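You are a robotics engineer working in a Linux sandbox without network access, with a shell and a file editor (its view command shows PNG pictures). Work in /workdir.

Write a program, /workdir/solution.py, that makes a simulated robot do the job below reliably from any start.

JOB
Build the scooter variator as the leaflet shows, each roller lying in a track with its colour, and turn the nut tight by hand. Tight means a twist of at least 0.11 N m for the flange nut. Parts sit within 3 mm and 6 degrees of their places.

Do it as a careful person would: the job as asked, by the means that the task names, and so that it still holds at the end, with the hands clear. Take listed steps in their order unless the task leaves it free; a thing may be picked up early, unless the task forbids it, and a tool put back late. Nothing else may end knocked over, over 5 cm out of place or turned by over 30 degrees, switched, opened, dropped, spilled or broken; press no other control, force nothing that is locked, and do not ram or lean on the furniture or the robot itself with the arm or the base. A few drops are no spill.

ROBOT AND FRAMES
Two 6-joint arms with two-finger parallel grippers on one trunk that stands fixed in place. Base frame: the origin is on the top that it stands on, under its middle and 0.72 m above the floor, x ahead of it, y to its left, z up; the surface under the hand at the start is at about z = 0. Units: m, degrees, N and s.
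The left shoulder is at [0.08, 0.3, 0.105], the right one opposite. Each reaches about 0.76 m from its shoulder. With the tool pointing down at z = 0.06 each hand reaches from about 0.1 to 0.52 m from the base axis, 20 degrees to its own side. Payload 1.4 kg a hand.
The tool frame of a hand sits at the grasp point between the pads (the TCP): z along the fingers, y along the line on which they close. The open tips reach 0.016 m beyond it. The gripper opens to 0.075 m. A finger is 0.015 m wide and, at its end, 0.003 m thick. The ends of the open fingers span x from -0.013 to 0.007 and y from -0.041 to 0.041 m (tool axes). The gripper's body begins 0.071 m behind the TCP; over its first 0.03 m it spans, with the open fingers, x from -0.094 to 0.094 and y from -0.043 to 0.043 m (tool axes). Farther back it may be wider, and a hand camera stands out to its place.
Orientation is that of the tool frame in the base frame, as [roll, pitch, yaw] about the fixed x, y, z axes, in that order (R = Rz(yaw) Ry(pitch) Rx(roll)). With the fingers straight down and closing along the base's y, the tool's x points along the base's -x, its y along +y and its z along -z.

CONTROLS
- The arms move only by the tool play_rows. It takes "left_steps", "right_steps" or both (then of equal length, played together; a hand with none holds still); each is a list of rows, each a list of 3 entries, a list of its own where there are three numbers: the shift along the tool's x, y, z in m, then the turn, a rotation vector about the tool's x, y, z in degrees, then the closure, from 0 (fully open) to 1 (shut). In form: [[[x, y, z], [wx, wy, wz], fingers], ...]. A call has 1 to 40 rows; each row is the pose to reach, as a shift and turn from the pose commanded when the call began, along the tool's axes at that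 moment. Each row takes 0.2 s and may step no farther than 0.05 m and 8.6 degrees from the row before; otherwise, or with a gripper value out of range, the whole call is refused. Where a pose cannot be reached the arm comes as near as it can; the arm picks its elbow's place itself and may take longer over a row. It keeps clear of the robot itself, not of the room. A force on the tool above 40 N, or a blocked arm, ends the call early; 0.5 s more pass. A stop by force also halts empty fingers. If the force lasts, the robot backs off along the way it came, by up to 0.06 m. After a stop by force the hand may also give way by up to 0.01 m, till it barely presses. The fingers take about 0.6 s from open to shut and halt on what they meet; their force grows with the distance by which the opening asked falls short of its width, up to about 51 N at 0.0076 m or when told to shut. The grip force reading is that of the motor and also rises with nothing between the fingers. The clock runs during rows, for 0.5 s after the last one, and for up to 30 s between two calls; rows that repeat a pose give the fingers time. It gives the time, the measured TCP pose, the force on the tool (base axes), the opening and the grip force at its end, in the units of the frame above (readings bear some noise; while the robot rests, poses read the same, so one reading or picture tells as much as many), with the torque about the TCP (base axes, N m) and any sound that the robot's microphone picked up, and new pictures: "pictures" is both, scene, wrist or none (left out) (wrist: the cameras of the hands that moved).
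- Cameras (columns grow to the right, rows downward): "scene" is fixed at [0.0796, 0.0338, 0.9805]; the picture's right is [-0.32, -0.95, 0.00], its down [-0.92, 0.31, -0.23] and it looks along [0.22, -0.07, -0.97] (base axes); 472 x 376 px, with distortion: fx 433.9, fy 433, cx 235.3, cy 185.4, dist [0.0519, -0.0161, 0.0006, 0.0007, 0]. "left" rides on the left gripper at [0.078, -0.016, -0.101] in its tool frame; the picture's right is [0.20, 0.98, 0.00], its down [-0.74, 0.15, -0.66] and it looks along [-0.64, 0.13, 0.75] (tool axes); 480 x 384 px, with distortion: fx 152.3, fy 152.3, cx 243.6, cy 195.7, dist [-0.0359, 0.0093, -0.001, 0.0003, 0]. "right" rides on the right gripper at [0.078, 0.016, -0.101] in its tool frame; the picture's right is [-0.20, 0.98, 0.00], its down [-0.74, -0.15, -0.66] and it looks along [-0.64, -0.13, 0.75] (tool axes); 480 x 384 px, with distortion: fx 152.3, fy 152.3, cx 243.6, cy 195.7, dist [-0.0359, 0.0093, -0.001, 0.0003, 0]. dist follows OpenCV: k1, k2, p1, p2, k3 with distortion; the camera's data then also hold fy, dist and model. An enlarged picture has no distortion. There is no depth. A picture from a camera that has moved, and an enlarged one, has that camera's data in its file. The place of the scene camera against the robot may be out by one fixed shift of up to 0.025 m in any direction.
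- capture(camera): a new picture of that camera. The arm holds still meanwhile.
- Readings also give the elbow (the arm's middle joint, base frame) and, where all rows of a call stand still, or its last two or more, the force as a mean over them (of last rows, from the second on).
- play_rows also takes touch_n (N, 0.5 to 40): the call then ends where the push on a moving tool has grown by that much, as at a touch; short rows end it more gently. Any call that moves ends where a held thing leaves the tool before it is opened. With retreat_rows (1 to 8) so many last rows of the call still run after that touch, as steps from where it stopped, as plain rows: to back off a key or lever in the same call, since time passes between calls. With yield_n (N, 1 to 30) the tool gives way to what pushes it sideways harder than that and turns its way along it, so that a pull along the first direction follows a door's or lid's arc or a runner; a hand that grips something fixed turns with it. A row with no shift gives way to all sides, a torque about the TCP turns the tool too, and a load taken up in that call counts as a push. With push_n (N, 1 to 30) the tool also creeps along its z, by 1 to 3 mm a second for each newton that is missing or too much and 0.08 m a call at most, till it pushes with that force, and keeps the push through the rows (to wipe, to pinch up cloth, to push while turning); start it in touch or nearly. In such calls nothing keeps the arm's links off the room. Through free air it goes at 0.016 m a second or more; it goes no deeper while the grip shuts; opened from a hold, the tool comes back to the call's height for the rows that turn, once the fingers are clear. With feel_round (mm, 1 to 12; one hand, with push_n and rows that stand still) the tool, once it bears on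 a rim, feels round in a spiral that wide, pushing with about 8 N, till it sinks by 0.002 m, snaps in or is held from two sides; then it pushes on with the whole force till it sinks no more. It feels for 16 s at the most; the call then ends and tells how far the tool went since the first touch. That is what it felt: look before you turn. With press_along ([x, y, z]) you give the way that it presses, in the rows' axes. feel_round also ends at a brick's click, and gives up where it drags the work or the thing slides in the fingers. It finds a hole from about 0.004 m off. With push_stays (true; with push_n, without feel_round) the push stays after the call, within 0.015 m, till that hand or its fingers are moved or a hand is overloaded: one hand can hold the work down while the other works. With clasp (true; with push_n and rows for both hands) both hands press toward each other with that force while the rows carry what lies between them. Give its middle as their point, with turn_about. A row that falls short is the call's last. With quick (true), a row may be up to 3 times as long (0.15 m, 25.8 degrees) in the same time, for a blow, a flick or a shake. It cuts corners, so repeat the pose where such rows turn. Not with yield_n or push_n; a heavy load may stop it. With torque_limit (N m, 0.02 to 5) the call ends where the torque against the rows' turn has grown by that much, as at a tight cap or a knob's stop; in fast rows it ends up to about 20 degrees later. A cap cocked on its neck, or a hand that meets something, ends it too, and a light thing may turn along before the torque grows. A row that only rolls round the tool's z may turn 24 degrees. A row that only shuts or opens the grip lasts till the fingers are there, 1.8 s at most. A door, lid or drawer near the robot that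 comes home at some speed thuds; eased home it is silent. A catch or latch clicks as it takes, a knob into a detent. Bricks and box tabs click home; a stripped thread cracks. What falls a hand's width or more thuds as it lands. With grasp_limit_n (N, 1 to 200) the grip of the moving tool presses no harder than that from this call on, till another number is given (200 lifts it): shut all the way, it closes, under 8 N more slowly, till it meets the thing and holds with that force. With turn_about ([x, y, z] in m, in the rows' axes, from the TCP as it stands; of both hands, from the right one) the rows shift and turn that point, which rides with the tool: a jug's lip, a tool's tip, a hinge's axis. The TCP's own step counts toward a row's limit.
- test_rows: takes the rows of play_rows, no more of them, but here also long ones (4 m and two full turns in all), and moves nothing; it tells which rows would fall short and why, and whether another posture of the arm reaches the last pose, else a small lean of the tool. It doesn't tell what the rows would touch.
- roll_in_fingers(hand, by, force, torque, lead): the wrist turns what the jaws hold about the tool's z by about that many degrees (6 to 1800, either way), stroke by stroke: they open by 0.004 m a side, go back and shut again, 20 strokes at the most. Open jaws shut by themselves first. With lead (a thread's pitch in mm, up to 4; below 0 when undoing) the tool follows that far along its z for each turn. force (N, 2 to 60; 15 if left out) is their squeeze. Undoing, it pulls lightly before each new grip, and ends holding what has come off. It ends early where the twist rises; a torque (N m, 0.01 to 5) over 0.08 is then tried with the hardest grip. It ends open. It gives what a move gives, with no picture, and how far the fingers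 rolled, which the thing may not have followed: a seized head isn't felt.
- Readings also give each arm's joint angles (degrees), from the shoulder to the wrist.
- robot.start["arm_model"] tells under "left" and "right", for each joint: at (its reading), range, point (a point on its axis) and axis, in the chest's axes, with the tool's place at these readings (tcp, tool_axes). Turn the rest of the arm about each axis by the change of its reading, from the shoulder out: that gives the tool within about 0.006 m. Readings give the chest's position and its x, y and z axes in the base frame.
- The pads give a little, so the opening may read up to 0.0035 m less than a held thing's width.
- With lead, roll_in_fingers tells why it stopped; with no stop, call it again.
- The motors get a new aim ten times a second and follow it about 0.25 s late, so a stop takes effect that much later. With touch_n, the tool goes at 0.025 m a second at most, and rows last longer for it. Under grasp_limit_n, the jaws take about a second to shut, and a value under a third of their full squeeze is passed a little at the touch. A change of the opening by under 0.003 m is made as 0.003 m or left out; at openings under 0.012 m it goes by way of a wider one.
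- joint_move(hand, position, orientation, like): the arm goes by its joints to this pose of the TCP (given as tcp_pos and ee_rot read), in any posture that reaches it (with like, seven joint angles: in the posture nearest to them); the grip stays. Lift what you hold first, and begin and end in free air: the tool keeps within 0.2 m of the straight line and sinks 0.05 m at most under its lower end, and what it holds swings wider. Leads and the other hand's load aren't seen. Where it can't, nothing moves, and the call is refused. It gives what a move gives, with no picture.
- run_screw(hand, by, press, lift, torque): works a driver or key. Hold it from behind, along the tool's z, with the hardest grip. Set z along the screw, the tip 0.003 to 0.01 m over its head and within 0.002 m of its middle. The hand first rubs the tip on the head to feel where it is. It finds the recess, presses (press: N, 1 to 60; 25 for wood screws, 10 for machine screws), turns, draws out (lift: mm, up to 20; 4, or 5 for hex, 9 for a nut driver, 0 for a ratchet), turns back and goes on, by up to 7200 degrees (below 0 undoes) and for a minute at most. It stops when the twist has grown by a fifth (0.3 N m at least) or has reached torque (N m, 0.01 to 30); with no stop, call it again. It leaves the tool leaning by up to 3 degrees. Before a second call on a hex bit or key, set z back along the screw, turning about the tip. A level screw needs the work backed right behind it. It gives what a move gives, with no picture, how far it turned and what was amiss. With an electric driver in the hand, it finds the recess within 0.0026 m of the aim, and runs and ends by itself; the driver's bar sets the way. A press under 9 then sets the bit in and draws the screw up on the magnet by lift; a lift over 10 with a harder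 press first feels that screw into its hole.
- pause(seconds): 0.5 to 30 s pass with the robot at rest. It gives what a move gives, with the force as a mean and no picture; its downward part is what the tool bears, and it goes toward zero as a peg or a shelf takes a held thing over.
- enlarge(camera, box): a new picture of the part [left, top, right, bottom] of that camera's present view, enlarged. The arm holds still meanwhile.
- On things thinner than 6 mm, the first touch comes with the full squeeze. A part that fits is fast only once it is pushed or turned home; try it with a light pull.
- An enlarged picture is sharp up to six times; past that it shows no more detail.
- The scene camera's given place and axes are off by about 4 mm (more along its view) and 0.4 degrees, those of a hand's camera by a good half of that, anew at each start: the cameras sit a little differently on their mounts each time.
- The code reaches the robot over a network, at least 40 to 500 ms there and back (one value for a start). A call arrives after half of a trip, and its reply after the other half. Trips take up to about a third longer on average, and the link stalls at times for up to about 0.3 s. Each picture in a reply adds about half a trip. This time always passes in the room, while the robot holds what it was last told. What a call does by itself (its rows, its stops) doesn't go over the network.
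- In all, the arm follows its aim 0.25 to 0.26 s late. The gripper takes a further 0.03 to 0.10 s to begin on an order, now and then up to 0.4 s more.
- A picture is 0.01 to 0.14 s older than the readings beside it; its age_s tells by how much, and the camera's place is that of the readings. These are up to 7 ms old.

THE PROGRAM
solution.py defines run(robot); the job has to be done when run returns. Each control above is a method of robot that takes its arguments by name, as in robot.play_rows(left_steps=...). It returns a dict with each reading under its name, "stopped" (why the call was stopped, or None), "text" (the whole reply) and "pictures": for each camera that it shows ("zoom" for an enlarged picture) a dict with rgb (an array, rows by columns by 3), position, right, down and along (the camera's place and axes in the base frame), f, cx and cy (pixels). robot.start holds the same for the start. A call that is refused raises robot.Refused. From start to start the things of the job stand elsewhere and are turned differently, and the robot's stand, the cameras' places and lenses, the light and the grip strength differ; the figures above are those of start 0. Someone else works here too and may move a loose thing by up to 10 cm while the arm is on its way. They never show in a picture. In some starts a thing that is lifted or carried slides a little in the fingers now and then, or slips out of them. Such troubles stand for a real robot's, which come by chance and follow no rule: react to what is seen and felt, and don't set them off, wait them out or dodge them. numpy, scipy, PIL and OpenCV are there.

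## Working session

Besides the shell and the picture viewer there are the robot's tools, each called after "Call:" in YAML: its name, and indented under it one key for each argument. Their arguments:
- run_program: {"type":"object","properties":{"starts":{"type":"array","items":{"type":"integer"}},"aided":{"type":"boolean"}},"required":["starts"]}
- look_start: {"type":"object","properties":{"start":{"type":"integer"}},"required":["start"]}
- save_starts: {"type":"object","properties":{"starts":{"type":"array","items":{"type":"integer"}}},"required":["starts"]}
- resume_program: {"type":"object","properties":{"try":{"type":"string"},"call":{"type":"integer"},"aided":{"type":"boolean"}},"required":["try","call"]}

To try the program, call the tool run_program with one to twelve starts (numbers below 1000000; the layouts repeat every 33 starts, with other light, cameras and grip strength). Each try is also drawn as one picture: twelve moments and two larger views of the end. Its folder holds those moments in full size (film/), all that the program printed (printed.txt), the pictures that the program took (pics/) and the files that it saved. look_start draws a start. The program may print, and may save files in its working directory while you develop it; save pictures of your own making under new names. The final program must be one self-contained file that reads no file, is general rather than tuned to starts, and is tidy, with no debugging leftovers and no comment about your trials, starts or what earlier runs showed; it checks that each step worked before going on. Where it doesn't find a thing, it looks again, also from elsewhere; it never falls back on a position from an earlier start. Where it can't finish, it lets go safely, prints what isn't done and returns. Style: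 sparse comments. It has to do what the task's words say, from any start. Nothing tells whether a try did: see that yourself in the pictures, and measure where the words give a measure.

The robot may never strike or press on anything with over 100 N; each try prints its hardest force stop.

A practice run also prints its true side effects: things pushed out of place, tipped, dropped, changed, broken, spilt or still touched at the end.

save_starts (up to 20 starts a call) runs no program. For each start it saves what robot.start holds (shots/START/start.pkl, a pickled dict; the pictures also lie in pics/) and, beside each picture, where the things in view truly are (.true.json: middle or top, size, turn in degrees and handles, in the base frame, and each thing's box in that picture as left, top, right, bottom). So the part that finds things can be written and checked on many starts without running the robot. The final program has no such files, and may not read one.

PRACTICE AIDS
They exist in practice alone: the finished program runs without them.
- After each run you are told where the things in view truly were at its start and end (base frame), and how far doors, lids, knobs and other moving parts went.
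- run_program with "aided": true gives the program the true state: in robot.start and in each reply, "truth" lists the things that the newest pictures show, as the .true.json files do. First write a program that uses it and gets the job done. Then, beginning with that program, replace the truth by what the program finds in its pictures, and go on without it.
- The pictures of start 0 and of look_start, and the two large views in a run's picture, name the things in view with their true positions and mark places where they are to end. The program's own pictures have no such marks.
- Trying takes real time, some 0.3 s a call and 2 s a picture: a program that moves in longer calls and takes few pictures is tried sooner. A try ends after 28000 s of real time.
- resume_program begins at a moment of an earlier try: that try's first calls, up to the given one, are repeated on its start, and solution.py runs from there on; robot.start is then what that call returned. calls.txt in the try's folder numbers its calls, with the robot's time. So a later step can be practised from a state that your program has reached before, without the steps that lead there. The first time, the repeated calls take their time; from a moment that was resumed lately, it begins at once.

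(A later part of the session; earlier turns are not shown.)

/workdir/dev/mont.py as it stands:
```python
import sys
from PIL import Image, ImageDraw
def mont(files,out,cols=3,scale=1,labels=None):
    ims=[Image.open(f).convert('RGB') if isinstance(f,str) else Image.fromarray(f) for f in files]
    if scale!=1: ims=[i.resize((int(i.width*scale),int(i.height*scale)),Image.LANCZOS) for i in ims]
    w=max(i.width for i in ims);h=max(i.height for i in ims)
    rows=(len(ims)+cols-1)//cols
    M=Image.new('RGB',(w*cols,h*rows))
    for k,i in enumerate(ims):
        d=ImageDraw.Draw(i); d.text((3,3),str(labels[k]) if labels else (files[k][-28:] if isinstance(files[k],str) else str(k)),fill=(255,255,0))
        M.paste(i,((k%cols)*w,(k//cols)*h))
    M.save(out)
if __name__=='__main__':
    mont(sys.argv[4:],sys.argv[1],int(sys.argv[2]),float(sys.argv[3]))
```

View /workdir/view/z.png

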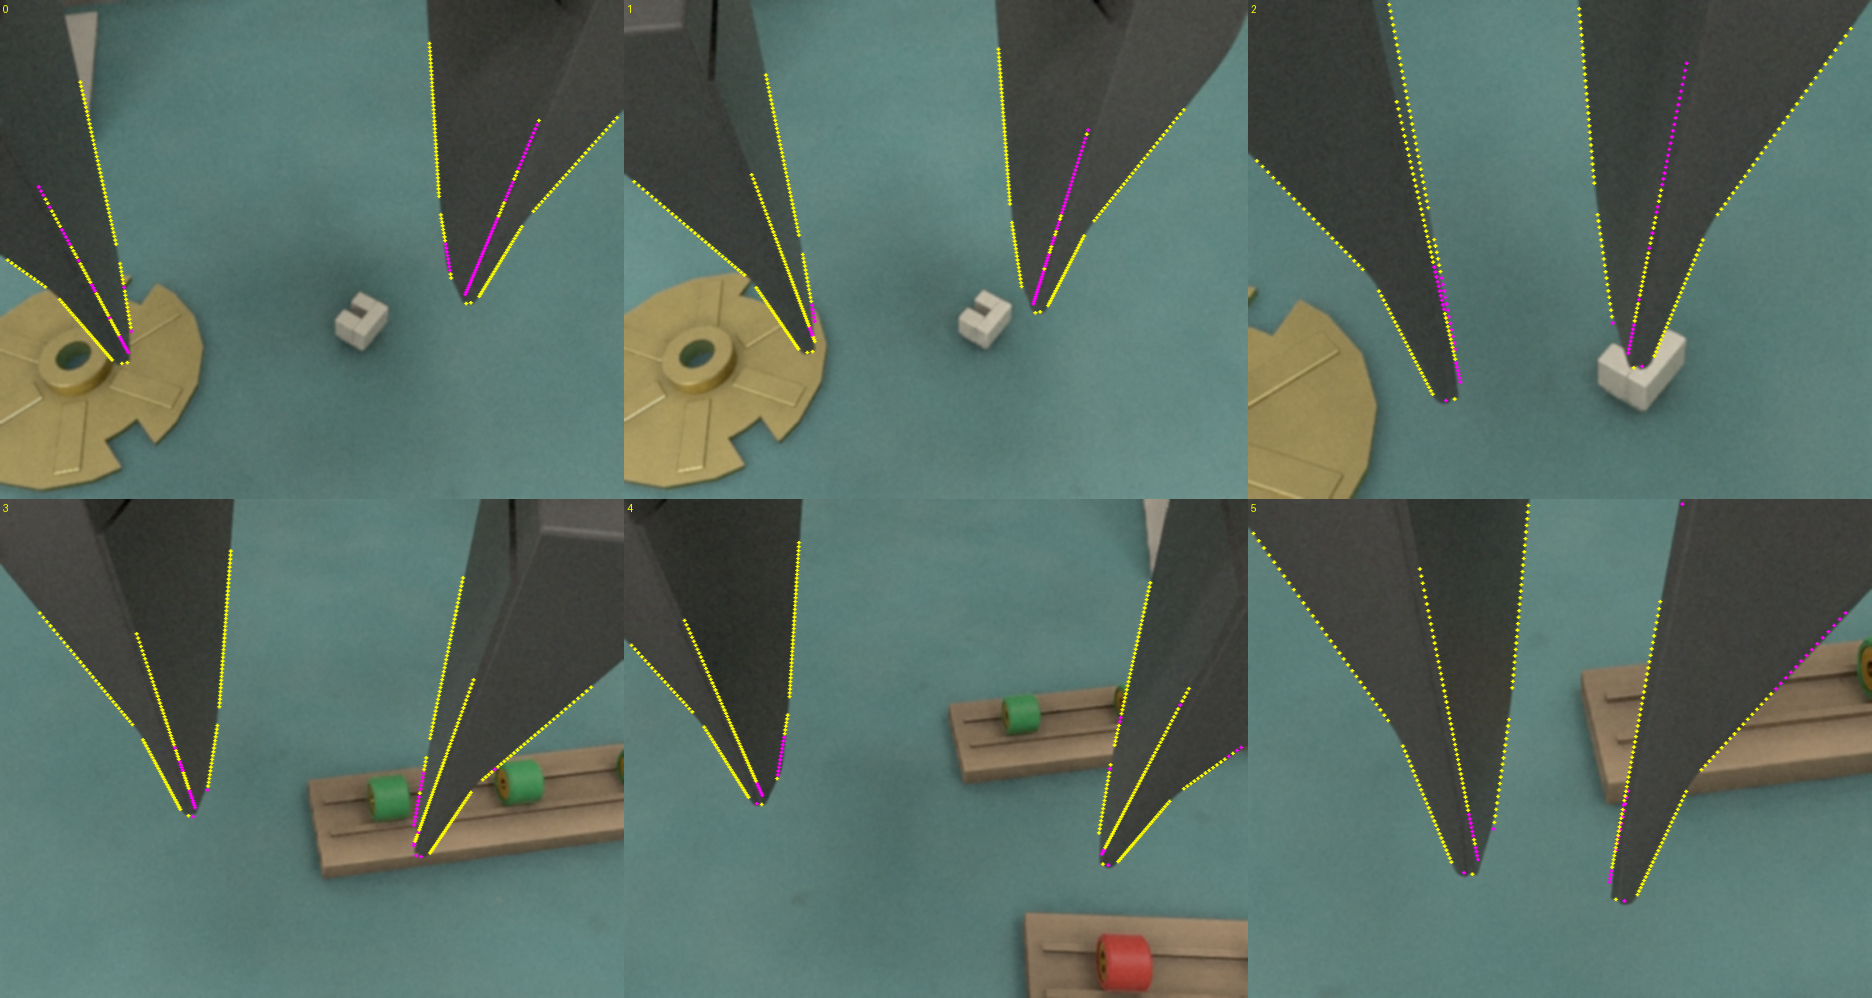

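```bash
cd /workdir; ls; ls src dev exp runs; wc -l src/* dev/*.py; cat src/00_head.py
```

```text
dev
exp
pics
runs
shots
solution.py
src
start0
view
dev:
ba1.pkl
ba1.py
base.py
calf.py
calv.py
chk1.py
kerr.py
kerr2.py
lib.py
mont.py
pf.json
poses0.pkl
pv.json
showlog.py
side.py
tri.py

exp:
e1.py
e2.py
e3.py
e4.py

runs:
003_start0
004_start4
005_start0
006_start0
007_start0
008_start0

src:
00_head.py
10_shape.py
20_vision.py
   97 src/00_head.py
   77 src/10_shape.py
  135 src/20_vision.py
   30 dev/ba1.py
   72 dev/base.py
   50 dev/calf.py
   44 dev/calv.py
   27 dev/chk1.py
    8 dev/kerr.py
   23 dev/kerr2.py
   51 dev/lib.py
   14 dev/mont.py
    5 dev/showlog.py
   20 dev/side.py
   23 dev/tri.py
  676 total
"""Builds a scooter variator: sleeve, rollers, ramp plate, slide pieces, spacer and nut."""
import cv2
import numpy as np
from scipy.spatial import ConvexHull
from scipy.spatial.transform import Rotation

MM = 1e-3
DEG = np.pi / 180
X, Y, Z = np.eye(3)


class Trouble(Exception):
    """A step did not work; the message says why."""


# ---------------------------------------------------------------- rigid motion

def pose(rot=np.eye(3), at=(0, 0, 0)):
    T = np.eye(4)
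    T[:3, :3], T[:3, 3] = rot, at
    return T


def shift(x=0.0, y=0.0, z=0.0):
    return pose(at=(x, y, z))


def rotation(vector):
    return cv2.Rodrigues(np.array(vector, float))[0]


def turn(axis, degrees):
    return pose(rotation(axis * degrees * DEG))


def rotvec(rot):
    return Rotation.from_matrix(rot[:3, :3]).as_rotvec()


def inverse(T):
    return pose(T[:3, :3].T, -T[:3, :3].T @ T[:3, 3])


def apply(T, points):
    return np.asarray(points) @ T[:3, :3].T + T[:3, 3]


def motion(step):
    return pose(rotation(step[3:]), step[:3])


def between(A, B):
    """The step, in A's axes, that leads from A to B."""
    D = inverse(A) @ B
    return np.r_[D[:3, 3], rotvec(D)]


def skew(v):
    return np.array([[0, -v[2], v[1]], [v[2], 0, -v[0]], [-v[1], v[0], 0]])


def adjoint(T):
    """Carries a small step from the frame T to the frame that T is given in."""
    R = T[:3, :3]
    return np.block([[R, skew(T[:3, 3]) @ R], [np.zeros((3, 3)), R]])


def norm(v):
    return np.linalg.norm(v, axis=-1)


def unit(v):
    return v / np.maximum(norm(v), 1e-12)[..., None]


def angle(a, b):
    return np.arccos(np.clip(unit(a) @ unit(b), -1, 1)) / DEG


def heading(v):
    return np.arctan2(v[1], v[0]) / DEG


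def wrap(degrees, period=360):
    return (degrees + period / 2) % period - period / 2


def spread(mm, degrees):
    """A covariance of a pose from its standard deviations."""
    return np.diag(np.r_[np.ones(3) * mm * MM, np.ones(3) * degrees * DEG] ** 2)


def rigid(columns):
    U, _, V = np.linalg.svd(np.array(columns, float).T)
    return U @ V
```

```bash
cd /workdir; cat src/10_shape.py; cat src/20_vision.py
```

```text
# ---------------------------------------------------------------- shapes

def polygon(radius, sides, z, start=0.0):
    a = (start + np.arange(sides) * 360 / sides) * DEG
    return np.c_[radius * np.cos(a), radius * np.sin(a), np.full(sides, z)]


def rectangle(x0, x1, y, z):
    return np.array([[x0, -y, z], [x1, -y, z], [x1, y, z], [x0, y, z]], float)


class Shape:
    """The edges that a thing shows and the solids that hide them. Sizes are given in mm."""

    def __init__(self, step):
        self.step, self.frame = step, pose()
        self.points, self.tangents = np.zeros((0, 3)), np.zeros((0, 3))
        self.barrels, self.hulls, self.tubes = [], [], []

    def _add(self, points, tangents):
        self.points = np.vstack([self.points, apply(self.frame, points * MM)])
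        self.tangents = np.vstack([self.tangents, unit(tangents) @ self.frame[:3, :3].T])

    def _samples(self, length):
        n = max(1, int(length / self.step))
        return (np.arange(n) + 0.5) / n

    def line(self, *corners):
        for a, b in zip(np.array(corners[:-1], float), np.array(corners[1:], float)):
            t = 0.06 + 0.88 * self._samples(norm(b - a))
            self._add(a + t[:, None] * (b - a), np.tile(b - a, (len(t), 1)))

    def loop(self, corners):
        self.line(*corners, corners[0])

    def ring(self, radius, z, start=0, end=360):
        a = (start + (end - start) * self._samples(radius * (end - start) * DEG)) * DEG
        self._add(np.c_[radius * np.cos(a), radius * np.sin(a), 0 * a + z], np.c_[-np.sin(a), np.cos(a), 0 * a])

    def barrel(self, radius, z0, z1):
        self.barrels.append((self.frame, radius * MM, (z0 + (z1 - z0) * self._samples(z1 - z0)) * MM))

    def hull(self, *corners):
        planes = ConvexHull(apply(self.frame, np.vstack(corners) * MM)).equations
        self.hulls.append(np.unique(planes.round(7), axis=0))

    def tube(self, inner, outer, z0, z1):
        self.tubes.append((inverse(self.frame), np.array([inner, outer, z0, z1]) * MM))

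    def edges(self, eye):
        points, tangents = [self.points], [self.tangents]
        for frame, radius, heights in self.barrels:
            e = apply(inverse(frame), eye)
            half = np.arccos(min(1, radius / max(norm(e[:2]), 1e-6)))
            for a in np.arctan2(e[1], e[0]) + np.array([-half, half]):
                points.append(apply(frame, heights[:, None] * Z + [radius * np.cos(a), radius * np.sin(a), 0]))
                tangents.append(np.tile(frame[:3, 2], (len(heights), 1)))
        return np.vstack(points), np.vstack(tangents)

    def hides(self, eye, points, grow):
        """Which of the points the solids, grown by so much, hide from the eye."""
        hidden = np.zeros(len(points), bool)
        for planes in self.hulls:
            near = planes[:, :3] @ eye + planes[:, 3] - grow
            rise = (points - eye) @ planes[:, :3].T
            t = -near / np.where(np.abs(rise) < 1e-12, 1e-12, rise)
            hidden |= np.where(rise < 0, t, 0).max(1).clip(0) < np.where(rise < 0, 1, t).min(1).clip(None, 1)
        for back, (inner, outer, z0, z1) in self.tubes:
            e = apply(back, eye)
            d = apply(back, points) - e
            t = np.sort((np.array([z0 - grow, z1 + grow]) - e[2]) / (d[:, 2:] + 1e-12), 1).clip(0, 1)
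            closest = (-(d[:, :2] @ e[:2]) / (norm(d[:, :2]) ** 2 + 1e-12)).clip(t[:, 0], t[:, 1])
            r = [norm(e[:2] + s[:, None] * d[:, :2]) for s in (t[:, 0], t[:, 1], closest)]
            hidden |= (t[:, 1] > t[:, 0]) & (r[2] < outer + grow) & (np.maximum(r[0], r[1]) > inner - grow)
        return hidden


# ---------------------------------------------------------------- pictures

class Picture:
    """An undistorted picture. Points are given in its camera's frame."""

    def __init__(self, data):
        self.focal = np.array([data["f"], data.get("fy", data["f"])], float)
        self.centre = np.array([data["cx"], data["cy"]], float)
        self.stated = pose(rigid([data["right"], data["down"], data["along"]]), data["position"])
        rgb = np.ascontiguousarray(data["rgb"], np.uint8)
        if data.get("dist") is not None:
            K = np.array([[self.focal[0], 0, self.centre[0]], [0, self.focal[1], self.centre[1]], [0, 0, 1]])
            grid = cv2.initUndistortRectifyMap(K, np.array(data["dist"], float), None, K, rgb.shape[1::-1], cv2.CV_32FC1)
            rgb = cv2.remap(rgb, *grid, cv2.INTER_CUBIC, borderMode=cv2.BORDER_REPLICATE)
        self.size = np.array(rgb.shape[1::-1])
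        self.rgb = cv2.GaussianBlur(rgb.astype(np.float32), (0, 0), 0.8)
        self.slopes = [cv2.Sobel(self.rgb, -1, 1 - i, i, scale=1 / 8) for i in (0, 1)]
        self.grain = max(0.25, float(np.percentile(norm(self.slopes[0]), 40)))

    def project(self, points):
        return points[..., :2] / np.maximum(points[..., 2:], 1e-4) * self.focal + self.centre

    def rays(self, pixels):
        xy = (np.asarray(pixels, float) - self.centre) / self.focal
        return np.concatenate([xy, np.ones_like(xy[..., :1])], -1)

    def inside(self, pixels, margin=3):
        return ((pixels > margin) & (pixels < self.size - 1 - margin)).all(-1)

    @staticmethod
    def sample(image, pixels):
        grid = pixels.reshape(len(pixels), -1, 2).astype(np.float32)
        values = cv2.remap(image, grid[..., 0], grid[..., 1], cv2.INTER_LINEAR, borderMode=cv2.BORDER_REPLICATE)
        return values.reshape(pixels.shape[:-1] + image.shape[2:])

    def colours(self, points):
        return self.sample(self.rgb, self.project(points))

    def outline(self, shape, T, blockers=()):
        """The visible edge points of a shape at T, with their normals in the picture."""
        eye = inverse(T)[:3, 3]
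        points, tangents = shape.edges(eye)
        seen = apply(T, points)
        pixels = self.project(seen)
        along = self.project(seen + 0.1 * MM * tangents @ T[:3, :3].T) - pixels
        keep = self.inside(pixels) & (seen[:, 2] > 0.02) & (norm(along) * seen[:, 2] > 0.025 * MM * self.focal[0])
        keep[keep] = ~shape.hides(eye, points[keep], -0.2 * MM)
        for other, U, grow in blockers:
            back = inverse(U)
            keep[keep] = ~other.hides(back[:3, 3], apply(back, seen[keep]), grow)
        return points[keep], unit(along[keep])[:, ::-1] * [1, -1]

    def crossings(self, pixels, normals, reach):
        """Offsets and strengths of the three best edges across each normal."""
        offsets = np.arange(-np.ceil(reach) - 1, np.ceil(reach) + 1.1, 0.5)
        beside = normals[:, None, None, ::-1] * [1, -1] * np.array([-2.0, 0, 2])[:, None]
        grid = pixels[:, None, None] + offsets[:, None, None] * normals[:, None, None] + beside
        gx, gy = (self.sample(g, grid).mean(2) for g in self.slopes)
        nx, ny = normals[:, 0, None, None], normals[:, 1, None, None]
        across, along = norm(gx * nx + gy * ny), norm(gx * ny - gy * nx)
        a, b, c = across[:, :-2], across[:, 1:-1], across[:, 2:]
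        peak = (b > a) & (b >= c) & (b > 2.2 * self.grain) & (b > 1.8 * along[:, 1:-1])
        where = offsets[1:-1] + 0.25 * (a - c) / np.minimum(a - 2 * b + c, -1e-6) * peak
        strength = np.where(peak, b / self.grain, 0)
        best = np.argsort(-strength, 1)[:, :3]
        return np.take_along_axis(where, best, 1), np.take_along_axis(strength, best, 1)

    def match(self, shape, T, blockers, reach):
        """Rows of a least-squares fit: slopes by the pose, offsets of the nearest edges, weights."""
        points, normals = self.outline(shape, T, blockers)
        if not len(points):
            return np.zeros((0, 6)), np.zeros(0), np.zeros(0)
        seen = apply(T, points)
        where, strength = self.crossings(self.project(seen), normals, reach)
        worth = np.minimum(1, strength / 10) * np.minimum(1, 3 * strength / (strength[:, :1] + 1e-9))
        worth *= np.clip(1 - (where / (reach + 0.5)) ** 2, 0, 1) ** 2
        pick = np.arange(len(points)), worth.argmax(1)
        n = normals * self.focal / seen[:, 2:]
        slope = np.c_[n, -(n * seen[:, :2]).sum(1) / seen[:, 2]] @ T[:3, :3]
        return np.c_[slope, np.cross(points, slope)], where[pick], worth[pick]


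class Fit:
    """A shape's pose in the camera's frame, refined on the edges in the pictures."""

    def __init__(self, pictures, shape, start, prior, covariance, blockers=(), reach=6):
        known, T = np.linalg.inv(covariance), start
        for r in [reach] * 3 + [max(2.5, reach / 2)] * 3 + [2.5] * 2 + [1.5] * 2:
            rows = [p.match(shape, T, blockers, r) for p in pictures]
            J, offset, weight = (np.concatenate(c) for c in zip(*rows))
            # Errors along an edge go together, so many points count for little more than few.
            scaled = weight * min(1, 40 / (weight.sum() + 1e-9)) / 0.35 ** 2
            self.information = J.T @ (J * scaled[:, None])
            pull = J.T @ (scaled * offset) + known @ between(T, prior)
            T = T @ motion(np.linalg.solve(self.information + known, pull))
        self.pose, self.covariance = T, np.linalg.inv(self.information + known)
        self.count = int(((weight > 0.1) & (np.abs(offset) < 1)).sum())
        self.share = self.count / max(len(offset), 12)


def search(picture, shape, poses, reach, blockers=()):
    """Slides each pose across the picture by up to reach; gives (score, pose), the best first."""
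    results, channels = [], {}
    for T in poses:
        points, normals = picture.outline(shape, T, blockers)
        if len(points) < 12:
            continue
        some = np.linspace(0, len(points) - 1, min(len(points), 160)).astype(int)
        seen, normals = apply(T, points[some]), normals[some]
        depth = np.median(seen[:, 2])
        n = int(min(reach / depth * picture.focal[0], 300) / 2) + 1
        bins = np.round(np.arctan2(normals[:, 1], normals[:, 0]) / np.pi * 8).astype(int) % 8
        total = np.zeros((2 * n + 1, 2 * n + 1), np.float32)
        for (u, v), k in zip(np.round(picture.project(seen) / 2).astype(int), bins):
            if (k, n) not in channels:
                channels[k, n] = np.pad(edge_channel(picture, k), n)
            total += channels[k, n][v:v + 2 * n + 1, u:u + 2 * n + 1]
        v, u = np.unravel_index(total.argmax(), total.shape)
        slide = 2 * np.array([u - n, v - n]) / picture.focal * depth
        results.append((total[v, u] / max(len(seen), 30), shift(*slide) @ T))
    return sorted(results, key=lambda r: -r[0])


def edge_channel(picture, k):
    """Half-size map of how well edges with the k-th of eight directions show."""
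    store = picture.__dict__.setdefault("channels", {})
    if k not in store:
        c, s = np.cos(k * np.pi / 8), np.sin(k * np.pi / 8)
        gx, gy = picture.slopes
        clear = norm(gx * c + gy * s) - 1.5 * norm(gx * s - gy * c) - 1.5 * picture.grain
        clear = np.clip(clear / (5 * picture.grain), 0, 1).astype(np.float32)
        store[k] = cv2.GaussianBlur(cv2.dilate(clear, np.ones((3, 3))), (0, 0), 1.5)[::2, ::2]
    return store[k]
```

```bash
cd /workdir; cat dev/lib.py; cat dev/base.py; cat dev/calv.py; cat dev/pv.json; cat dev/calf.py; cat dev/pf.json
```

```text
import glob,pickle,sys,json,os
sys.path.insert(0,'/workdir/dev')
from mont import mont
for _f in sorted(glob.glob('/workdir/src/*.py')): exec(compile(open(_f).read(),_f,'exec'))
np.set_printoptions(precision=3,suppress=True,linewidth=170)
def overlay(pic,items,scale=2,crop=None,flip=True,gamma=.7):
    im=cv2.resize(((pic.rgb/255).clip(0,1)**gamma*255).astype(np.uint8),None,fx=scale,fy=scale,interpolation=cv2.INTER_CUBIC)
    for it in items:
        shape,T=it[:2]; bl=it[2] if len(it)>2 else ()
        P,N=pic.outline(shape,T,bl)
        if not len(P): continue
        uv=pic.project(apply(T,P)); _,o,w=pic.match(shape,T,bl,1.5)
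        for p,oo,ww in zip(uv,o,w):
            cv2.circle(im,tuple(np.round(((p+.5)*scale-.5)*16).astype(int)),20,(255,255,0) if ww>.1 and abs(oo)<1 else (255,0,255),-1,cv2.LINE_AA,4)
    if crop is not None:
        c,h=crop; c=np.clip(np.array(c)*scale,h*scale,np.array(im.shape[1::-1])-h*scale).astype(int); h=int(h*scale); im=im[c[1]-h:c[1]+h,c[0]-h:c[0]+h]
    return np.ascontiguousarray(im[::-1,::-1]) if flip else im
def calibrate(build,p,free,obs,rounds=(4,3,2,2,1.5),fixedpose=False,sig=1.5):
    """obs: list of dict(pic,T,prior,cov,bl). Alternates pose fits with a Schur step on the sizes."""
    p=dict(p);p0=dict(p)
    for reach in rounds:
        counts=[]; orig=Shape._samples
        def rec(self,l):
            t=orig(self,l); counts.append(t); return t
        Shape._samples=rec; S=build(p); alt=[]
        for k in free:
            it=iter(counts); Shape._samples=lambda self,l: next(it); alt.append(build({**p,k:p[k]+.01}))
        Shape._samples=orig
        H=np.eye(len(free))/sig**2; g=np.array([p0[k]-p[k] for k in free])/sig**2; res=[]
        for o in obs:
            f=Fit([o['pic']],S,o['T'],o['prior'],o['cov'],o.get('bl',()),reach); o['T']=T=f.pose; o['fit']=f; pic=o['pic']
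            P,N=pic.outline(S,T,o.get('bl',())); 
            if not len(P): continue
            J,off,w=pic.match(S,T,o.get('bl',()),reach); eye=inverse(T)[:3,3]; allP=S.edges(eye)[0]
            from scipy.spatial import cKDTree
            idx=cKDTree(allP).query(P)[1]
            B=np.array([((a.edges(eye)[0][idx]-P)*J[:,:3]).sum(1)/.01 for a in alt]).T
            w=w/.5**2; A=J.T@(J*w[:,None])+np.linalg.inv(o['cov']); C=J.T@(B*w[:,None]); gp=J.T@(w*off)+np.linalg.inv(o['cov'])@between(T,o['prior'])
            H+=B.T@(B*w[:,None])-C.T@np.linalg.solve(A,C); g+=B.T@(w*off)-C.T@np.linalg.solve(A,gp); res.append(np.sqrt((w*off**2).sum()/(w.sum()+1e-9)))
        d=np.linalg.solve(H,g)
        for k,x in zip(free,d): p[k]=float(p[k]+x)
    sd=np.sqrt(np.diag(np.linalg.inv(H)))
    print('rms',np.mean(res).round(2),'share',np.round([o['fit'].share for o in obs],2))
    print(', '.join(f'{k}={p[k]:.2f}'+(f'(±{s:.1f})' if s>.15 else '') for k,s in zip(free,sd)))
    return p
def finger0(side):
    s=Shape(1)
    s.hull([[x,side*y,z] for x,y,z in [(7,0,16),(-4,0,16),(7,2.5,16),(-4,2.5,16),(7,0,-65),(-75,0,-65),(7,8,-8),(-25,8,-8)]])
    s.hull([[x,side*y,z] for x,y,z in [(7,0,-8),(-25,0,-8),(7,8,-8),(-25,8,-8),(7,0,-65),(-90,0,-65),(7,35,-65),(-90,35,-65)]])
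    return s
def readT(r,h): return pose(Rotation.from_euler('xyz',r[h+'_ee_rot'],degrees=True).as_matrix(),r[h+'_tcp_pos'])
import numpy as np, cv2, pickle, time
from scipy.spatial.transform import Rotation as Rot
np.set_printoptions(precision=4, suppress=True, linewidth=170)
def pose(R,p):
    T=np.eye(4);T[:3,:3]=R;T[:3,3]=p;return T
def inv(T):
    return pose(T[:3,:3].T,-T[:3,:3].T@T[:3,3])
def rv(v): return cv2.Rodrigues(np.asarray(v,float))[0]
def lg(R): return Rot.from_matrix(R).as_rotvec()
def Rz(a): return rv([0,0,np.radians(a)])
def Ry(a): return rv([0,np.radians(a),0])
def Rx(a): return rv([np.radians(a),0,0])
DOWN=np.diag([-1.,1,-1])
def tool(p,yaw=0,pitch=0): return pose(Rz(yaw)@DOWN@Ry(pitch),p)
def readT(r,h): return pose(Rot.from_euler('xyz',r[h+'_ee_rot'],degrees=True).as_matrix(),r[h+'_tcp_pos'])
def eul(T): return [float(a) for a in Rot.from_matrix(T[:3,:3]).as_euler('xyz',degrees=True)]
J=[0,1,3,4,5,6]
class Kin:
    def __init__(s,start,h):
        m=start['arm_model'][h]; c=np.array(start['chest position'])
        s.q0=np.radians(np.array(m['at'])[J]); s.rng=np.radians(np.array(m['range'])[J])
        s.pt=np.array(m['point'])[J]+c; a=np.array(m['axis'])[J]; s.ax=a/np.linalg.norm(a,axis=1)[:,None]
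        U,_,V=np.linalg.svd(np.array(m['tool_axes']).T); s.T0=pose(U@V,np.array(m['tcp'])+c)
    def fk(s,q,jac=False):
        R=np.eye(3);p=np.zeros(3);A=[];P=[]
        for i in range(6):
            A.append(R@s.ax[i]);P.append(R@s.pt[i]+p)
            r=rv(s.ax[i]*(q[i]-s.q0[i])); p=R@(s.pt[i]-r@s.pt[i])+p; R=R@r
        T=pose(R,p)@s.T0
        if not jac: return T
        A=np.array(A);P=np.array(P)
        return T,np.vstack([np.cross(A,T[:3,3]-P).T,A.T])
    def ik(s,T,q):
        q=np.array(q,float)
        for _ in range(60):
            F,Jc=s.fk(q,True); e=np.r_[T[:3,3]-F[:3,3],lg(T[:3,:3]@F[:3,:3].T)]
            if np.abs(e).max()<1e-7: break
            d=np.linalg.solve(Jc.T@Jc+1e-5*np.eye(6),Jc.T@e); q+=d*min(1,.4/np.abs(d).max())
        return q,np.abs(e).max()
def rowof(C,T,g):
    D=inv(C)@T
    return [[float(x) for x in D[:3,3]],[float(x) for x in np.degrees(lg(D[:3,:3]))],float(g)]
def interp(A,B,n):
    w=lg(A[:3,:3].T@B[:3,:3])
    return [pose(A[:3,:3]@rv(w*t),A[:3,3]+(B[:3,3]-A[:3,3])*t) for t in np.arange(1,n+1)/n]
def qof(r,h): return np.radians(np.array(r[h+'_joint angles'])[J])
class Cam:
    def __init__(s,p):
        s.img=p.get('rgb'); U,_,V=np.linalg.svd(np.array([p['right'],p['down'],p['along']]).T); s.T=pose(U@V,p['position'])
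        s.K=np.array([[p['f'],0,p['cx']],[0,p.get('fy',p['f']),p['cy']],[0,0,1.]]); s.d=np.array(p.get('dist',np.zeros(5)),float)
    def proj(s,P):
        X=(np.atleast_2d(P)-s.T[:3,3])@s.T[:3,:3]
        return cv2.projectPoints(X.astype(float),np.zeros(3),np.zeros(3),s.K,s.d)[0][:,0]
    def ray(s,uv):
        n=cv2.undistortPoints(np.array(uv,float).reshape(-1,1,2),s.K,s.d)[:,0]
        return np.c_[n,np.ones(len(n))]@s.T[:3,:3].T
    def onz(s,uv,z):
        d=s.ray(uv); return s.T[:3,3]+d*((z-s.T[2,3])/d[:,2])[:,None]
class Arm:
    def __init__(s,robot,h):
        s.robot=robot;s.h=h;s.K=Kin(robot.start,h);s.r=robot.start;s.C=readT(s.r,h);s.g=0
    def jm(s,T):
        s.r=s.robot.joint_move(hand=s.h,position=list(T[:3,3]),orientation=eul(T));s.C=T;return s.r
    def go(s,T,g=None,step=.03,**kw):
        if g is not None:s.g=g
        n=int(max(1,np.ceil(np.linalg.norm(T[:3,3]-s.C[:3,3])/step),np.ceil(np.degrees(np.linalg.norm(lg(T[:3,:3].T@s.C[:3,:3])))/8)))
        s.r=s.robot.play_rows(**{s.h+'_steps':[rowof(s.C,X,s.g) for X in interp(s.C,T,n)+[T]]},**kw);s.C=T;return s.r
def zoom(robot,name,cam,P,rad,minw=80):
    c=cam.proj(P)[0]; d=(np.array(P)-cam.T[:3,3])@cam.T[:3,2]; H,W=cam.img.shape[:2]
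    hh=min(H/2,max(minw*.4,rad*cam.K[0,0]/d)); hw=hh*W/H
    c=np.clip(c,[hw,hh],[W-hw,H-hh])
    return robot.enlarge(camera=name,box=[int(round(c[0]-hw)),int(round(c[1]-hh)),int(round(c[0]+hw)),int(round(c[1]+hh))])['pictures']['zoom']
exec(open('/workdir/dev/lib.py').read())
def build(p):
    g=type('g',(),p); s=Shape(2.0)
    s.ring(g.ri,g.zr); s.ring(g.ro,g.zro); s.ring(g.rb,g.zrb); s.tube(g.ri,g.ro,g.zrb,g.zr); s.tube(0,g.ro,g.zrb,g.zf)
    s.ring(g.bi,g.zb); s.ring(g.bo,g.zbo); s.tube(g.bi,g.bo,g.zf,g.zb)
    s.barrel(g.rs,52,72); s.tube(0,g.rs,g.zf,73); s.barrel(g.rt,76,91); s.tube(0,g.rt,73,g.zt-1); s.ring(g.rtt,g.zt); s.tube(0,g.rtt,80,g.zt)
    s.loop(rectangle(-g.bw,g.bw,g.bw,g.zp)); s.hull(rectangle(-g.bw,g.bw,g.bw,g.zp),rectangle(-g.bw,g.bw,g.bw,0))
    def bolt(x,y,z,R,h,w):
        s.frame=shift(x*MM,y*MM); s.loop(polygon(R,6,z)); s.hull(polygon(R,6,z),polygon(R,6,z-h)); s.ring(w,z-h)
    for x in(-1,1):
        for y in (-1,1): bolt(x*g.bc,y*g.bc,g.zc,g.hr,g.hh,g.hw)
    for k in range(6):
        s.frame=F=turn(Z,30+60*k); sl=np.tan(g.slope*DEG); zz=lambda r:50+(r-44)*sl
        s.line((g.r0,-g.tw,zz(g.r0)),(g.r0,g.tw,zz(g.r0))); s.line((g.r1-8,-g.tw,zz(g.r1-8)),(g.r1,-g.tw,zz(g.r1)),(g.r1,g.tw,zz(g.r1)),(g.r1-8,g.tw,zz(g.r1-8)))
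        s.hull([(r,y,z) for y in (-g.tw,g.tw) for r,z in ((g.r0,zz(g.r0)),(g.r1,zz(g.r1)),(g.r1,zz(g.r0)))])
        for y in (-1,1):
            s.line((20,y*g.wy,g.wz),(50,y*g.wy,g.wz)); s.line((20,y*g.wo,g.wzo),(50,y*g.wo,g.wzo))
            s.hull([(r,y*a,b) for r in (18,51) for a,b in ((8,g.zf),(8,g.wz-2.5),(g.wy,g.wz),(g.wo,g.wzo),(g.wo,g.zf))])
        s.frame=F@shift(44*MM,0,50*MM)@turn(Y,-g.slope); s.ring(g.dr,0)
        s.frame=F
        if k%2:
            s.loop(rectangle(g.c0,g.c1,g.cw,g.cz)); s.hull(rectangle(g.c0,g.c1,g.cw,g.cz),rectangle(g.c0,g.c1,g.cw,g.zr)); s.hull(rectangle(59,g.c1,7,g.zr),rectangle(59,g.c1,7,g.zp))
            c=apply(F,[g.pr,0,0]); bolt(c[0],c[1],g.pz,g.pR,g.ph,g.pw)
        else:
            s.frame=turn(Z,60+60*k)
            for r in (g.f0,g.f1): s.line((r,-g.fw,50),(r,-g.fw,g.fz),(r,-g.ftw,g.ft)); s.line((r,g.fw,50),(r,g.fw,g.fz),(r,g.ftw,g.ft))
            for y in (-1,1): s.line((g.f0,y*g.fw,g.fz),(g.f1,y*g.fw,g.fz)); s.line((g.f0,y*g.ftw,g.ft),(g.f1,y*g.ftw,g.ft))
            s.hull(rectangle(g.f0,g.f1,g.fw,g.zf),rectangle(g.f0,g.f1,g.fw,g.fz),rectangle(g.f0,g.f1,g.ftw,g.ft))
    return s
p=dict(ri=54.3,ro=57.5,zr=53,zro=53,rb=57.5,zrb=34,zf=41,bi=11,bo=14.5,zb=49,zbo=49,rs=7,rt=6,zt=93.5,rtt=4.8,bw=80,zp=6,bc=70,zc=12,hr=5.8,hh=4.5,hw=7,slope=28,r0=27,r1=51.5,tw=7.7,wy=9.7,wz=49.5,wo=10.5,wzo=49.5,dr=4,c0=55,c1=71,cw=7,cz=56,pr=64,pz=62,pR=5.8,ph=4.5,pw=6.8,f0=38.5,f1=48.5,fw=2,fz=64,ft=67,ftw=.5)
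if os.path.exists('/workdir/dev/pv.json'): p.update(json.load(open('/workdir/dev/pv.json')))
for a in sys.argv[1:]: k,v=a.split('='); p[k]=float(v)
log=pickle.load(open('/workdir/dev/ba1.pkl','rb')); obs=[]; S=build(p); V=shift(.293)
for i,L in enumerate(log):
    for j in (1,0):
        pic=Picture(L['pics'][j]); T=inverse(L['camT'])@V; tc=inverse(pic.stated)@L['T']
        bl=[(finger0(sd),tc@shift(0,sd*.0375),3*MM) for sd in(-1,1)]
        if j==1: T=Fit([pic],S,search(pic,S,[T],.008,bl)[0][1],T,spread(10,3),bl,10).pose; T1=T
        else: T=T1
        obs.append(dict(pic=pic,T=T,prior=T,cov=spread(10,5),bl=bl))
p=calibrate(build,p,[k for k in p if k!='zf'],obs)
json.dump(p,open('/workdir/dev/pv.json','w')); S=build(p)
pickle.dump([(L['h'],L['q'],L['T'],inverse(obs[2*i]['T']),obs[2*i]['pic'].stated) for i,L in enumerate(log)],open('/workdir/dev/poses0.pkl','wb'))
mont([overlay(obs[i]['pic'],[(S,obs[i]['T'],obs[i]['bl'])]) for i in (2,4,18,40)],'/workdir/view/z.png',2)
{"ri": 52.430931824701226, "ro": 56.00448144498753, "zr": 57.04093752897694, "zro": 56.19005003229323, "rb": 56.01825178568387, "zrb": 35.892081039828064, "zf": 41.5, "bi": 11.537906404103168, "bo": 14.97331209395613, "zb": 49.2158564956879, "zbo": 48.54590781199545, "rs": 6.9601812824599065, "rt": 5.957623338064361, "zt": 94.13037455130278, "rtt": 4.7495169291911985, "bw": 79.98408992572853, "zp": 5.0294864480505375, "bc": 69.05687341628779, "zc": 11.983776525868203, "hr": 5.451854064866323, "hh": 5.326589387620116, "hw": 6.355449954712207, "slope": 24.704986338624344, "r0": 27.049229735789613, "r1": 52.08214159240523, "tw": 7.58009697868123, "wy": 9.13918764568186, "wz": 51.188617001607845, "wo": 10.300969687812383, "wzo": 51.06534061756743, "dr": 4.05757533378816, "c0": 53.19298215929291, "c1": 69.1116686047693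, "cw": 6.594825251152912, "cz": 60.749803801376984, "pr": 63.1005442615712, "pz": 66.80851495351175, "pR": 5.4415451119107985, "ph": 5.371286887778882, "pw": 6.403473641898815, "f0": 42.02829093478958, "f1": 52.629487253358384, "fw": 2.005993404948615, "fz": 66.05033039258994, "ft": 69.16768249824766, "ftw": 0.6847158251056261}exec(open('/workdir/dev/lib.py').read())
from scipy.spatial import cKDTree
def build(p,w):
    g=type('g',(),p); s=Shape(1.0)
    for sd in (-1,1):
        m=lambda *P:[(x,sd*(y+w*500),z) for x,y,z in P]
        fo=m((g.xf0,g.t0,g.zt),(g.xf1,g.t1,g.zk),(g.xf2,g.t2,-40))
        bi=m((g.xb0,g.i0,g.zt),(g.xb1,g.i1,g.zb1),(g.xb2,g.i2,-25))
        fi=m((g.xf0,g.i0,g.zt),(g.xf2,g.i3,-40))
        s.line(*fo); s.line(*bi); s.line(*m((g.xf0,g.i0+.5,g.zt),(g.xf0,g.t0-.5,g.zt))); s.line(*fi)
        s.hull(m((g.xf0,g.t0,g.zt),(g.xf1,g.t1,g.zk),(g.xf0,g.i0,g.zt),(g.xb0,g.i0,g.zt),(g.xb0,g.t0,g.zt),(g.xb1,g.i1,g.zb1),(g.xb2,g.i2,-25),(g.xf2,g.i3,-40)))
    return s
p=dict(xf0=6.5,xf1=6.5,xf2=6.5,t0=2,t1=6,t2=24,zt=16,zk=-4,xb0=-4,xb1=-12,zb1=6,xb2=-40,i0=0,i1=0,i2=1,i3=2)
if os.path.exists('/workdir/dev/pf.json'): p.update(json.load(open('/workdir/dev/pf.json')))
for a in sys.argv[1:]: k,v=a.split('='); p[k]=float(v)
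L=[l for r in ('007','008') for l in pickle.load(open(f'/workdir/runs/{r}_start0/log.pkl','rb')) if l['tag']=='fing' and l['w']>0]; L=L[:6]+L[9:]
obs=[]
for l in L:
    pic=Picture(l['pic']); obs.append(dict(pic=pic,w=l['w'],h=l['h'],N=inverse(pic.stated)@l['T']))
print([o['w'] for o in obs])
pos={}
for h in ('left','right'):
    o=[o for o in obs if o['h']==h][-2]; S=build(p,o['w']); T=search(o['pic'],S,[o['N']],.004)[0][1]; pos[h]=between(o['N'],T)
free=[k for k in p if k not in ('zb1',)]; p0=dict(p)
for reach in (12,10,8,8,6,6,4,4,3,3,2,2,1.5,1.5):
    n=len(free); m=n+12+len(obs); H=np.zeros((m,m)); gv=np.zeros(m); H[:n,:n]=np.eye(n)/2**2; gv[:n]=np.array([p0[k]-p[k] for k in free])/2**2
    for j,h in enumerate(('left','right')):
        sl=slice(n+6*j,n+6*j+6); I=np.linalg.inv(spread(2,.25)); H[sl,sl]+=I; gv[sl]-=I@pos[h]
    for k,v in (('zt',16),('xf0',6.7)): i=free.index(k); H[i,i]+=1e2; gv[i]+=1e2*(v-p[k])
    sh=[]
    for io,o in enumerate(obs):
        o.setdefault('w0',o['w']); iw=n+12+io; sw=.4 if o['w0']<.074 else .1; H[iw,iw]+=1/sw**2; gv[iw]+=(o['w0']-o['w'])*1e3/sw**2
        counts=[]; orig=Shape._samples
        def rec(self,l):
            t=orig(self,l); counts.append(t); return t
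        Shape._samples=rec; S=build(p,o['w']); alt=[]
        for k in free:
            it=iter(counts); Shape._samples=lambda self,l: next(it); alt.append(build({**p,k:p[k]+.01},o['w']))
        Shape._samples=orig; T=o['N']@motion(pos[o['h']]); o['T']=T; o['S']=S
        P,N=o['pic'].outline(S,T); J,off,w=o['pic'].match(S,T,(),reach); idx=cKDTree(S.points).query(P)[1]
        A=np.zeros((len(P),m)); A[:,iw]=J[:,1]*np.sign(P[:,1])*.5e-3; A[:,:n]=np.array([((a.points[idx]-P)*J[:,:3]).sum(1)/.01 for a in alt]).T; j=o['h']=='right'; A[:,n+6*j:n+6*j+6]=J
        w=w/.7**2; H+=A.T@(A*w[:,None]); gv+=A.T@(w*off); sh.append(((w>.2)&(abs(off)<1)).mean())
    d=np.linalg.solve(H,gv)
    for k,x in zip(free,d): p[k]=float(p[k]+x)
    pos['left']=pos['left']+d[n:n+6]; pos['right']=pos['right']+d[n+6:n+12]
    for o,x in zip(obs,d[n+12:]): o['w']+=x*1e-3
print(np.round(sh,2),[round(o['w']*1e3,2) for o in obs]); print(', '.join(f'{k}={v:.2f}' for k,v in p.items()))
for h in pos: print(h,pos[h][:3]*1e3,pos[h][3:]/DEG)
json.dump(p,open('/workdir/dev/pf.json','w'))
mont([overlay(o['pic'],[(o['S'],o['T'])],1.3) for o in (obs[i] for i in (0,1,2,4,6,8))],'/workdir/view/z.png',3)
{"xf0": 6.700194311486523, "xf1": 6.3183032017028475, "xf2": 6.554213171538716, "t0": 3.097158102553627, "t1": 7.952755958665349, "t2": 19.912855047052837, "zt": 16.053306516008092, "zk": -10.452970381480469, "xb0": 1.011082442774302, "xb1": -14.466428014899005, "zb1": 6, "xb2": -41.87340110385172, "i0": -0.4997329104295429, "i1": 0.15097538070086877, "i2": 1.8147501868972322, "i3": 2.805829543607257}
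```

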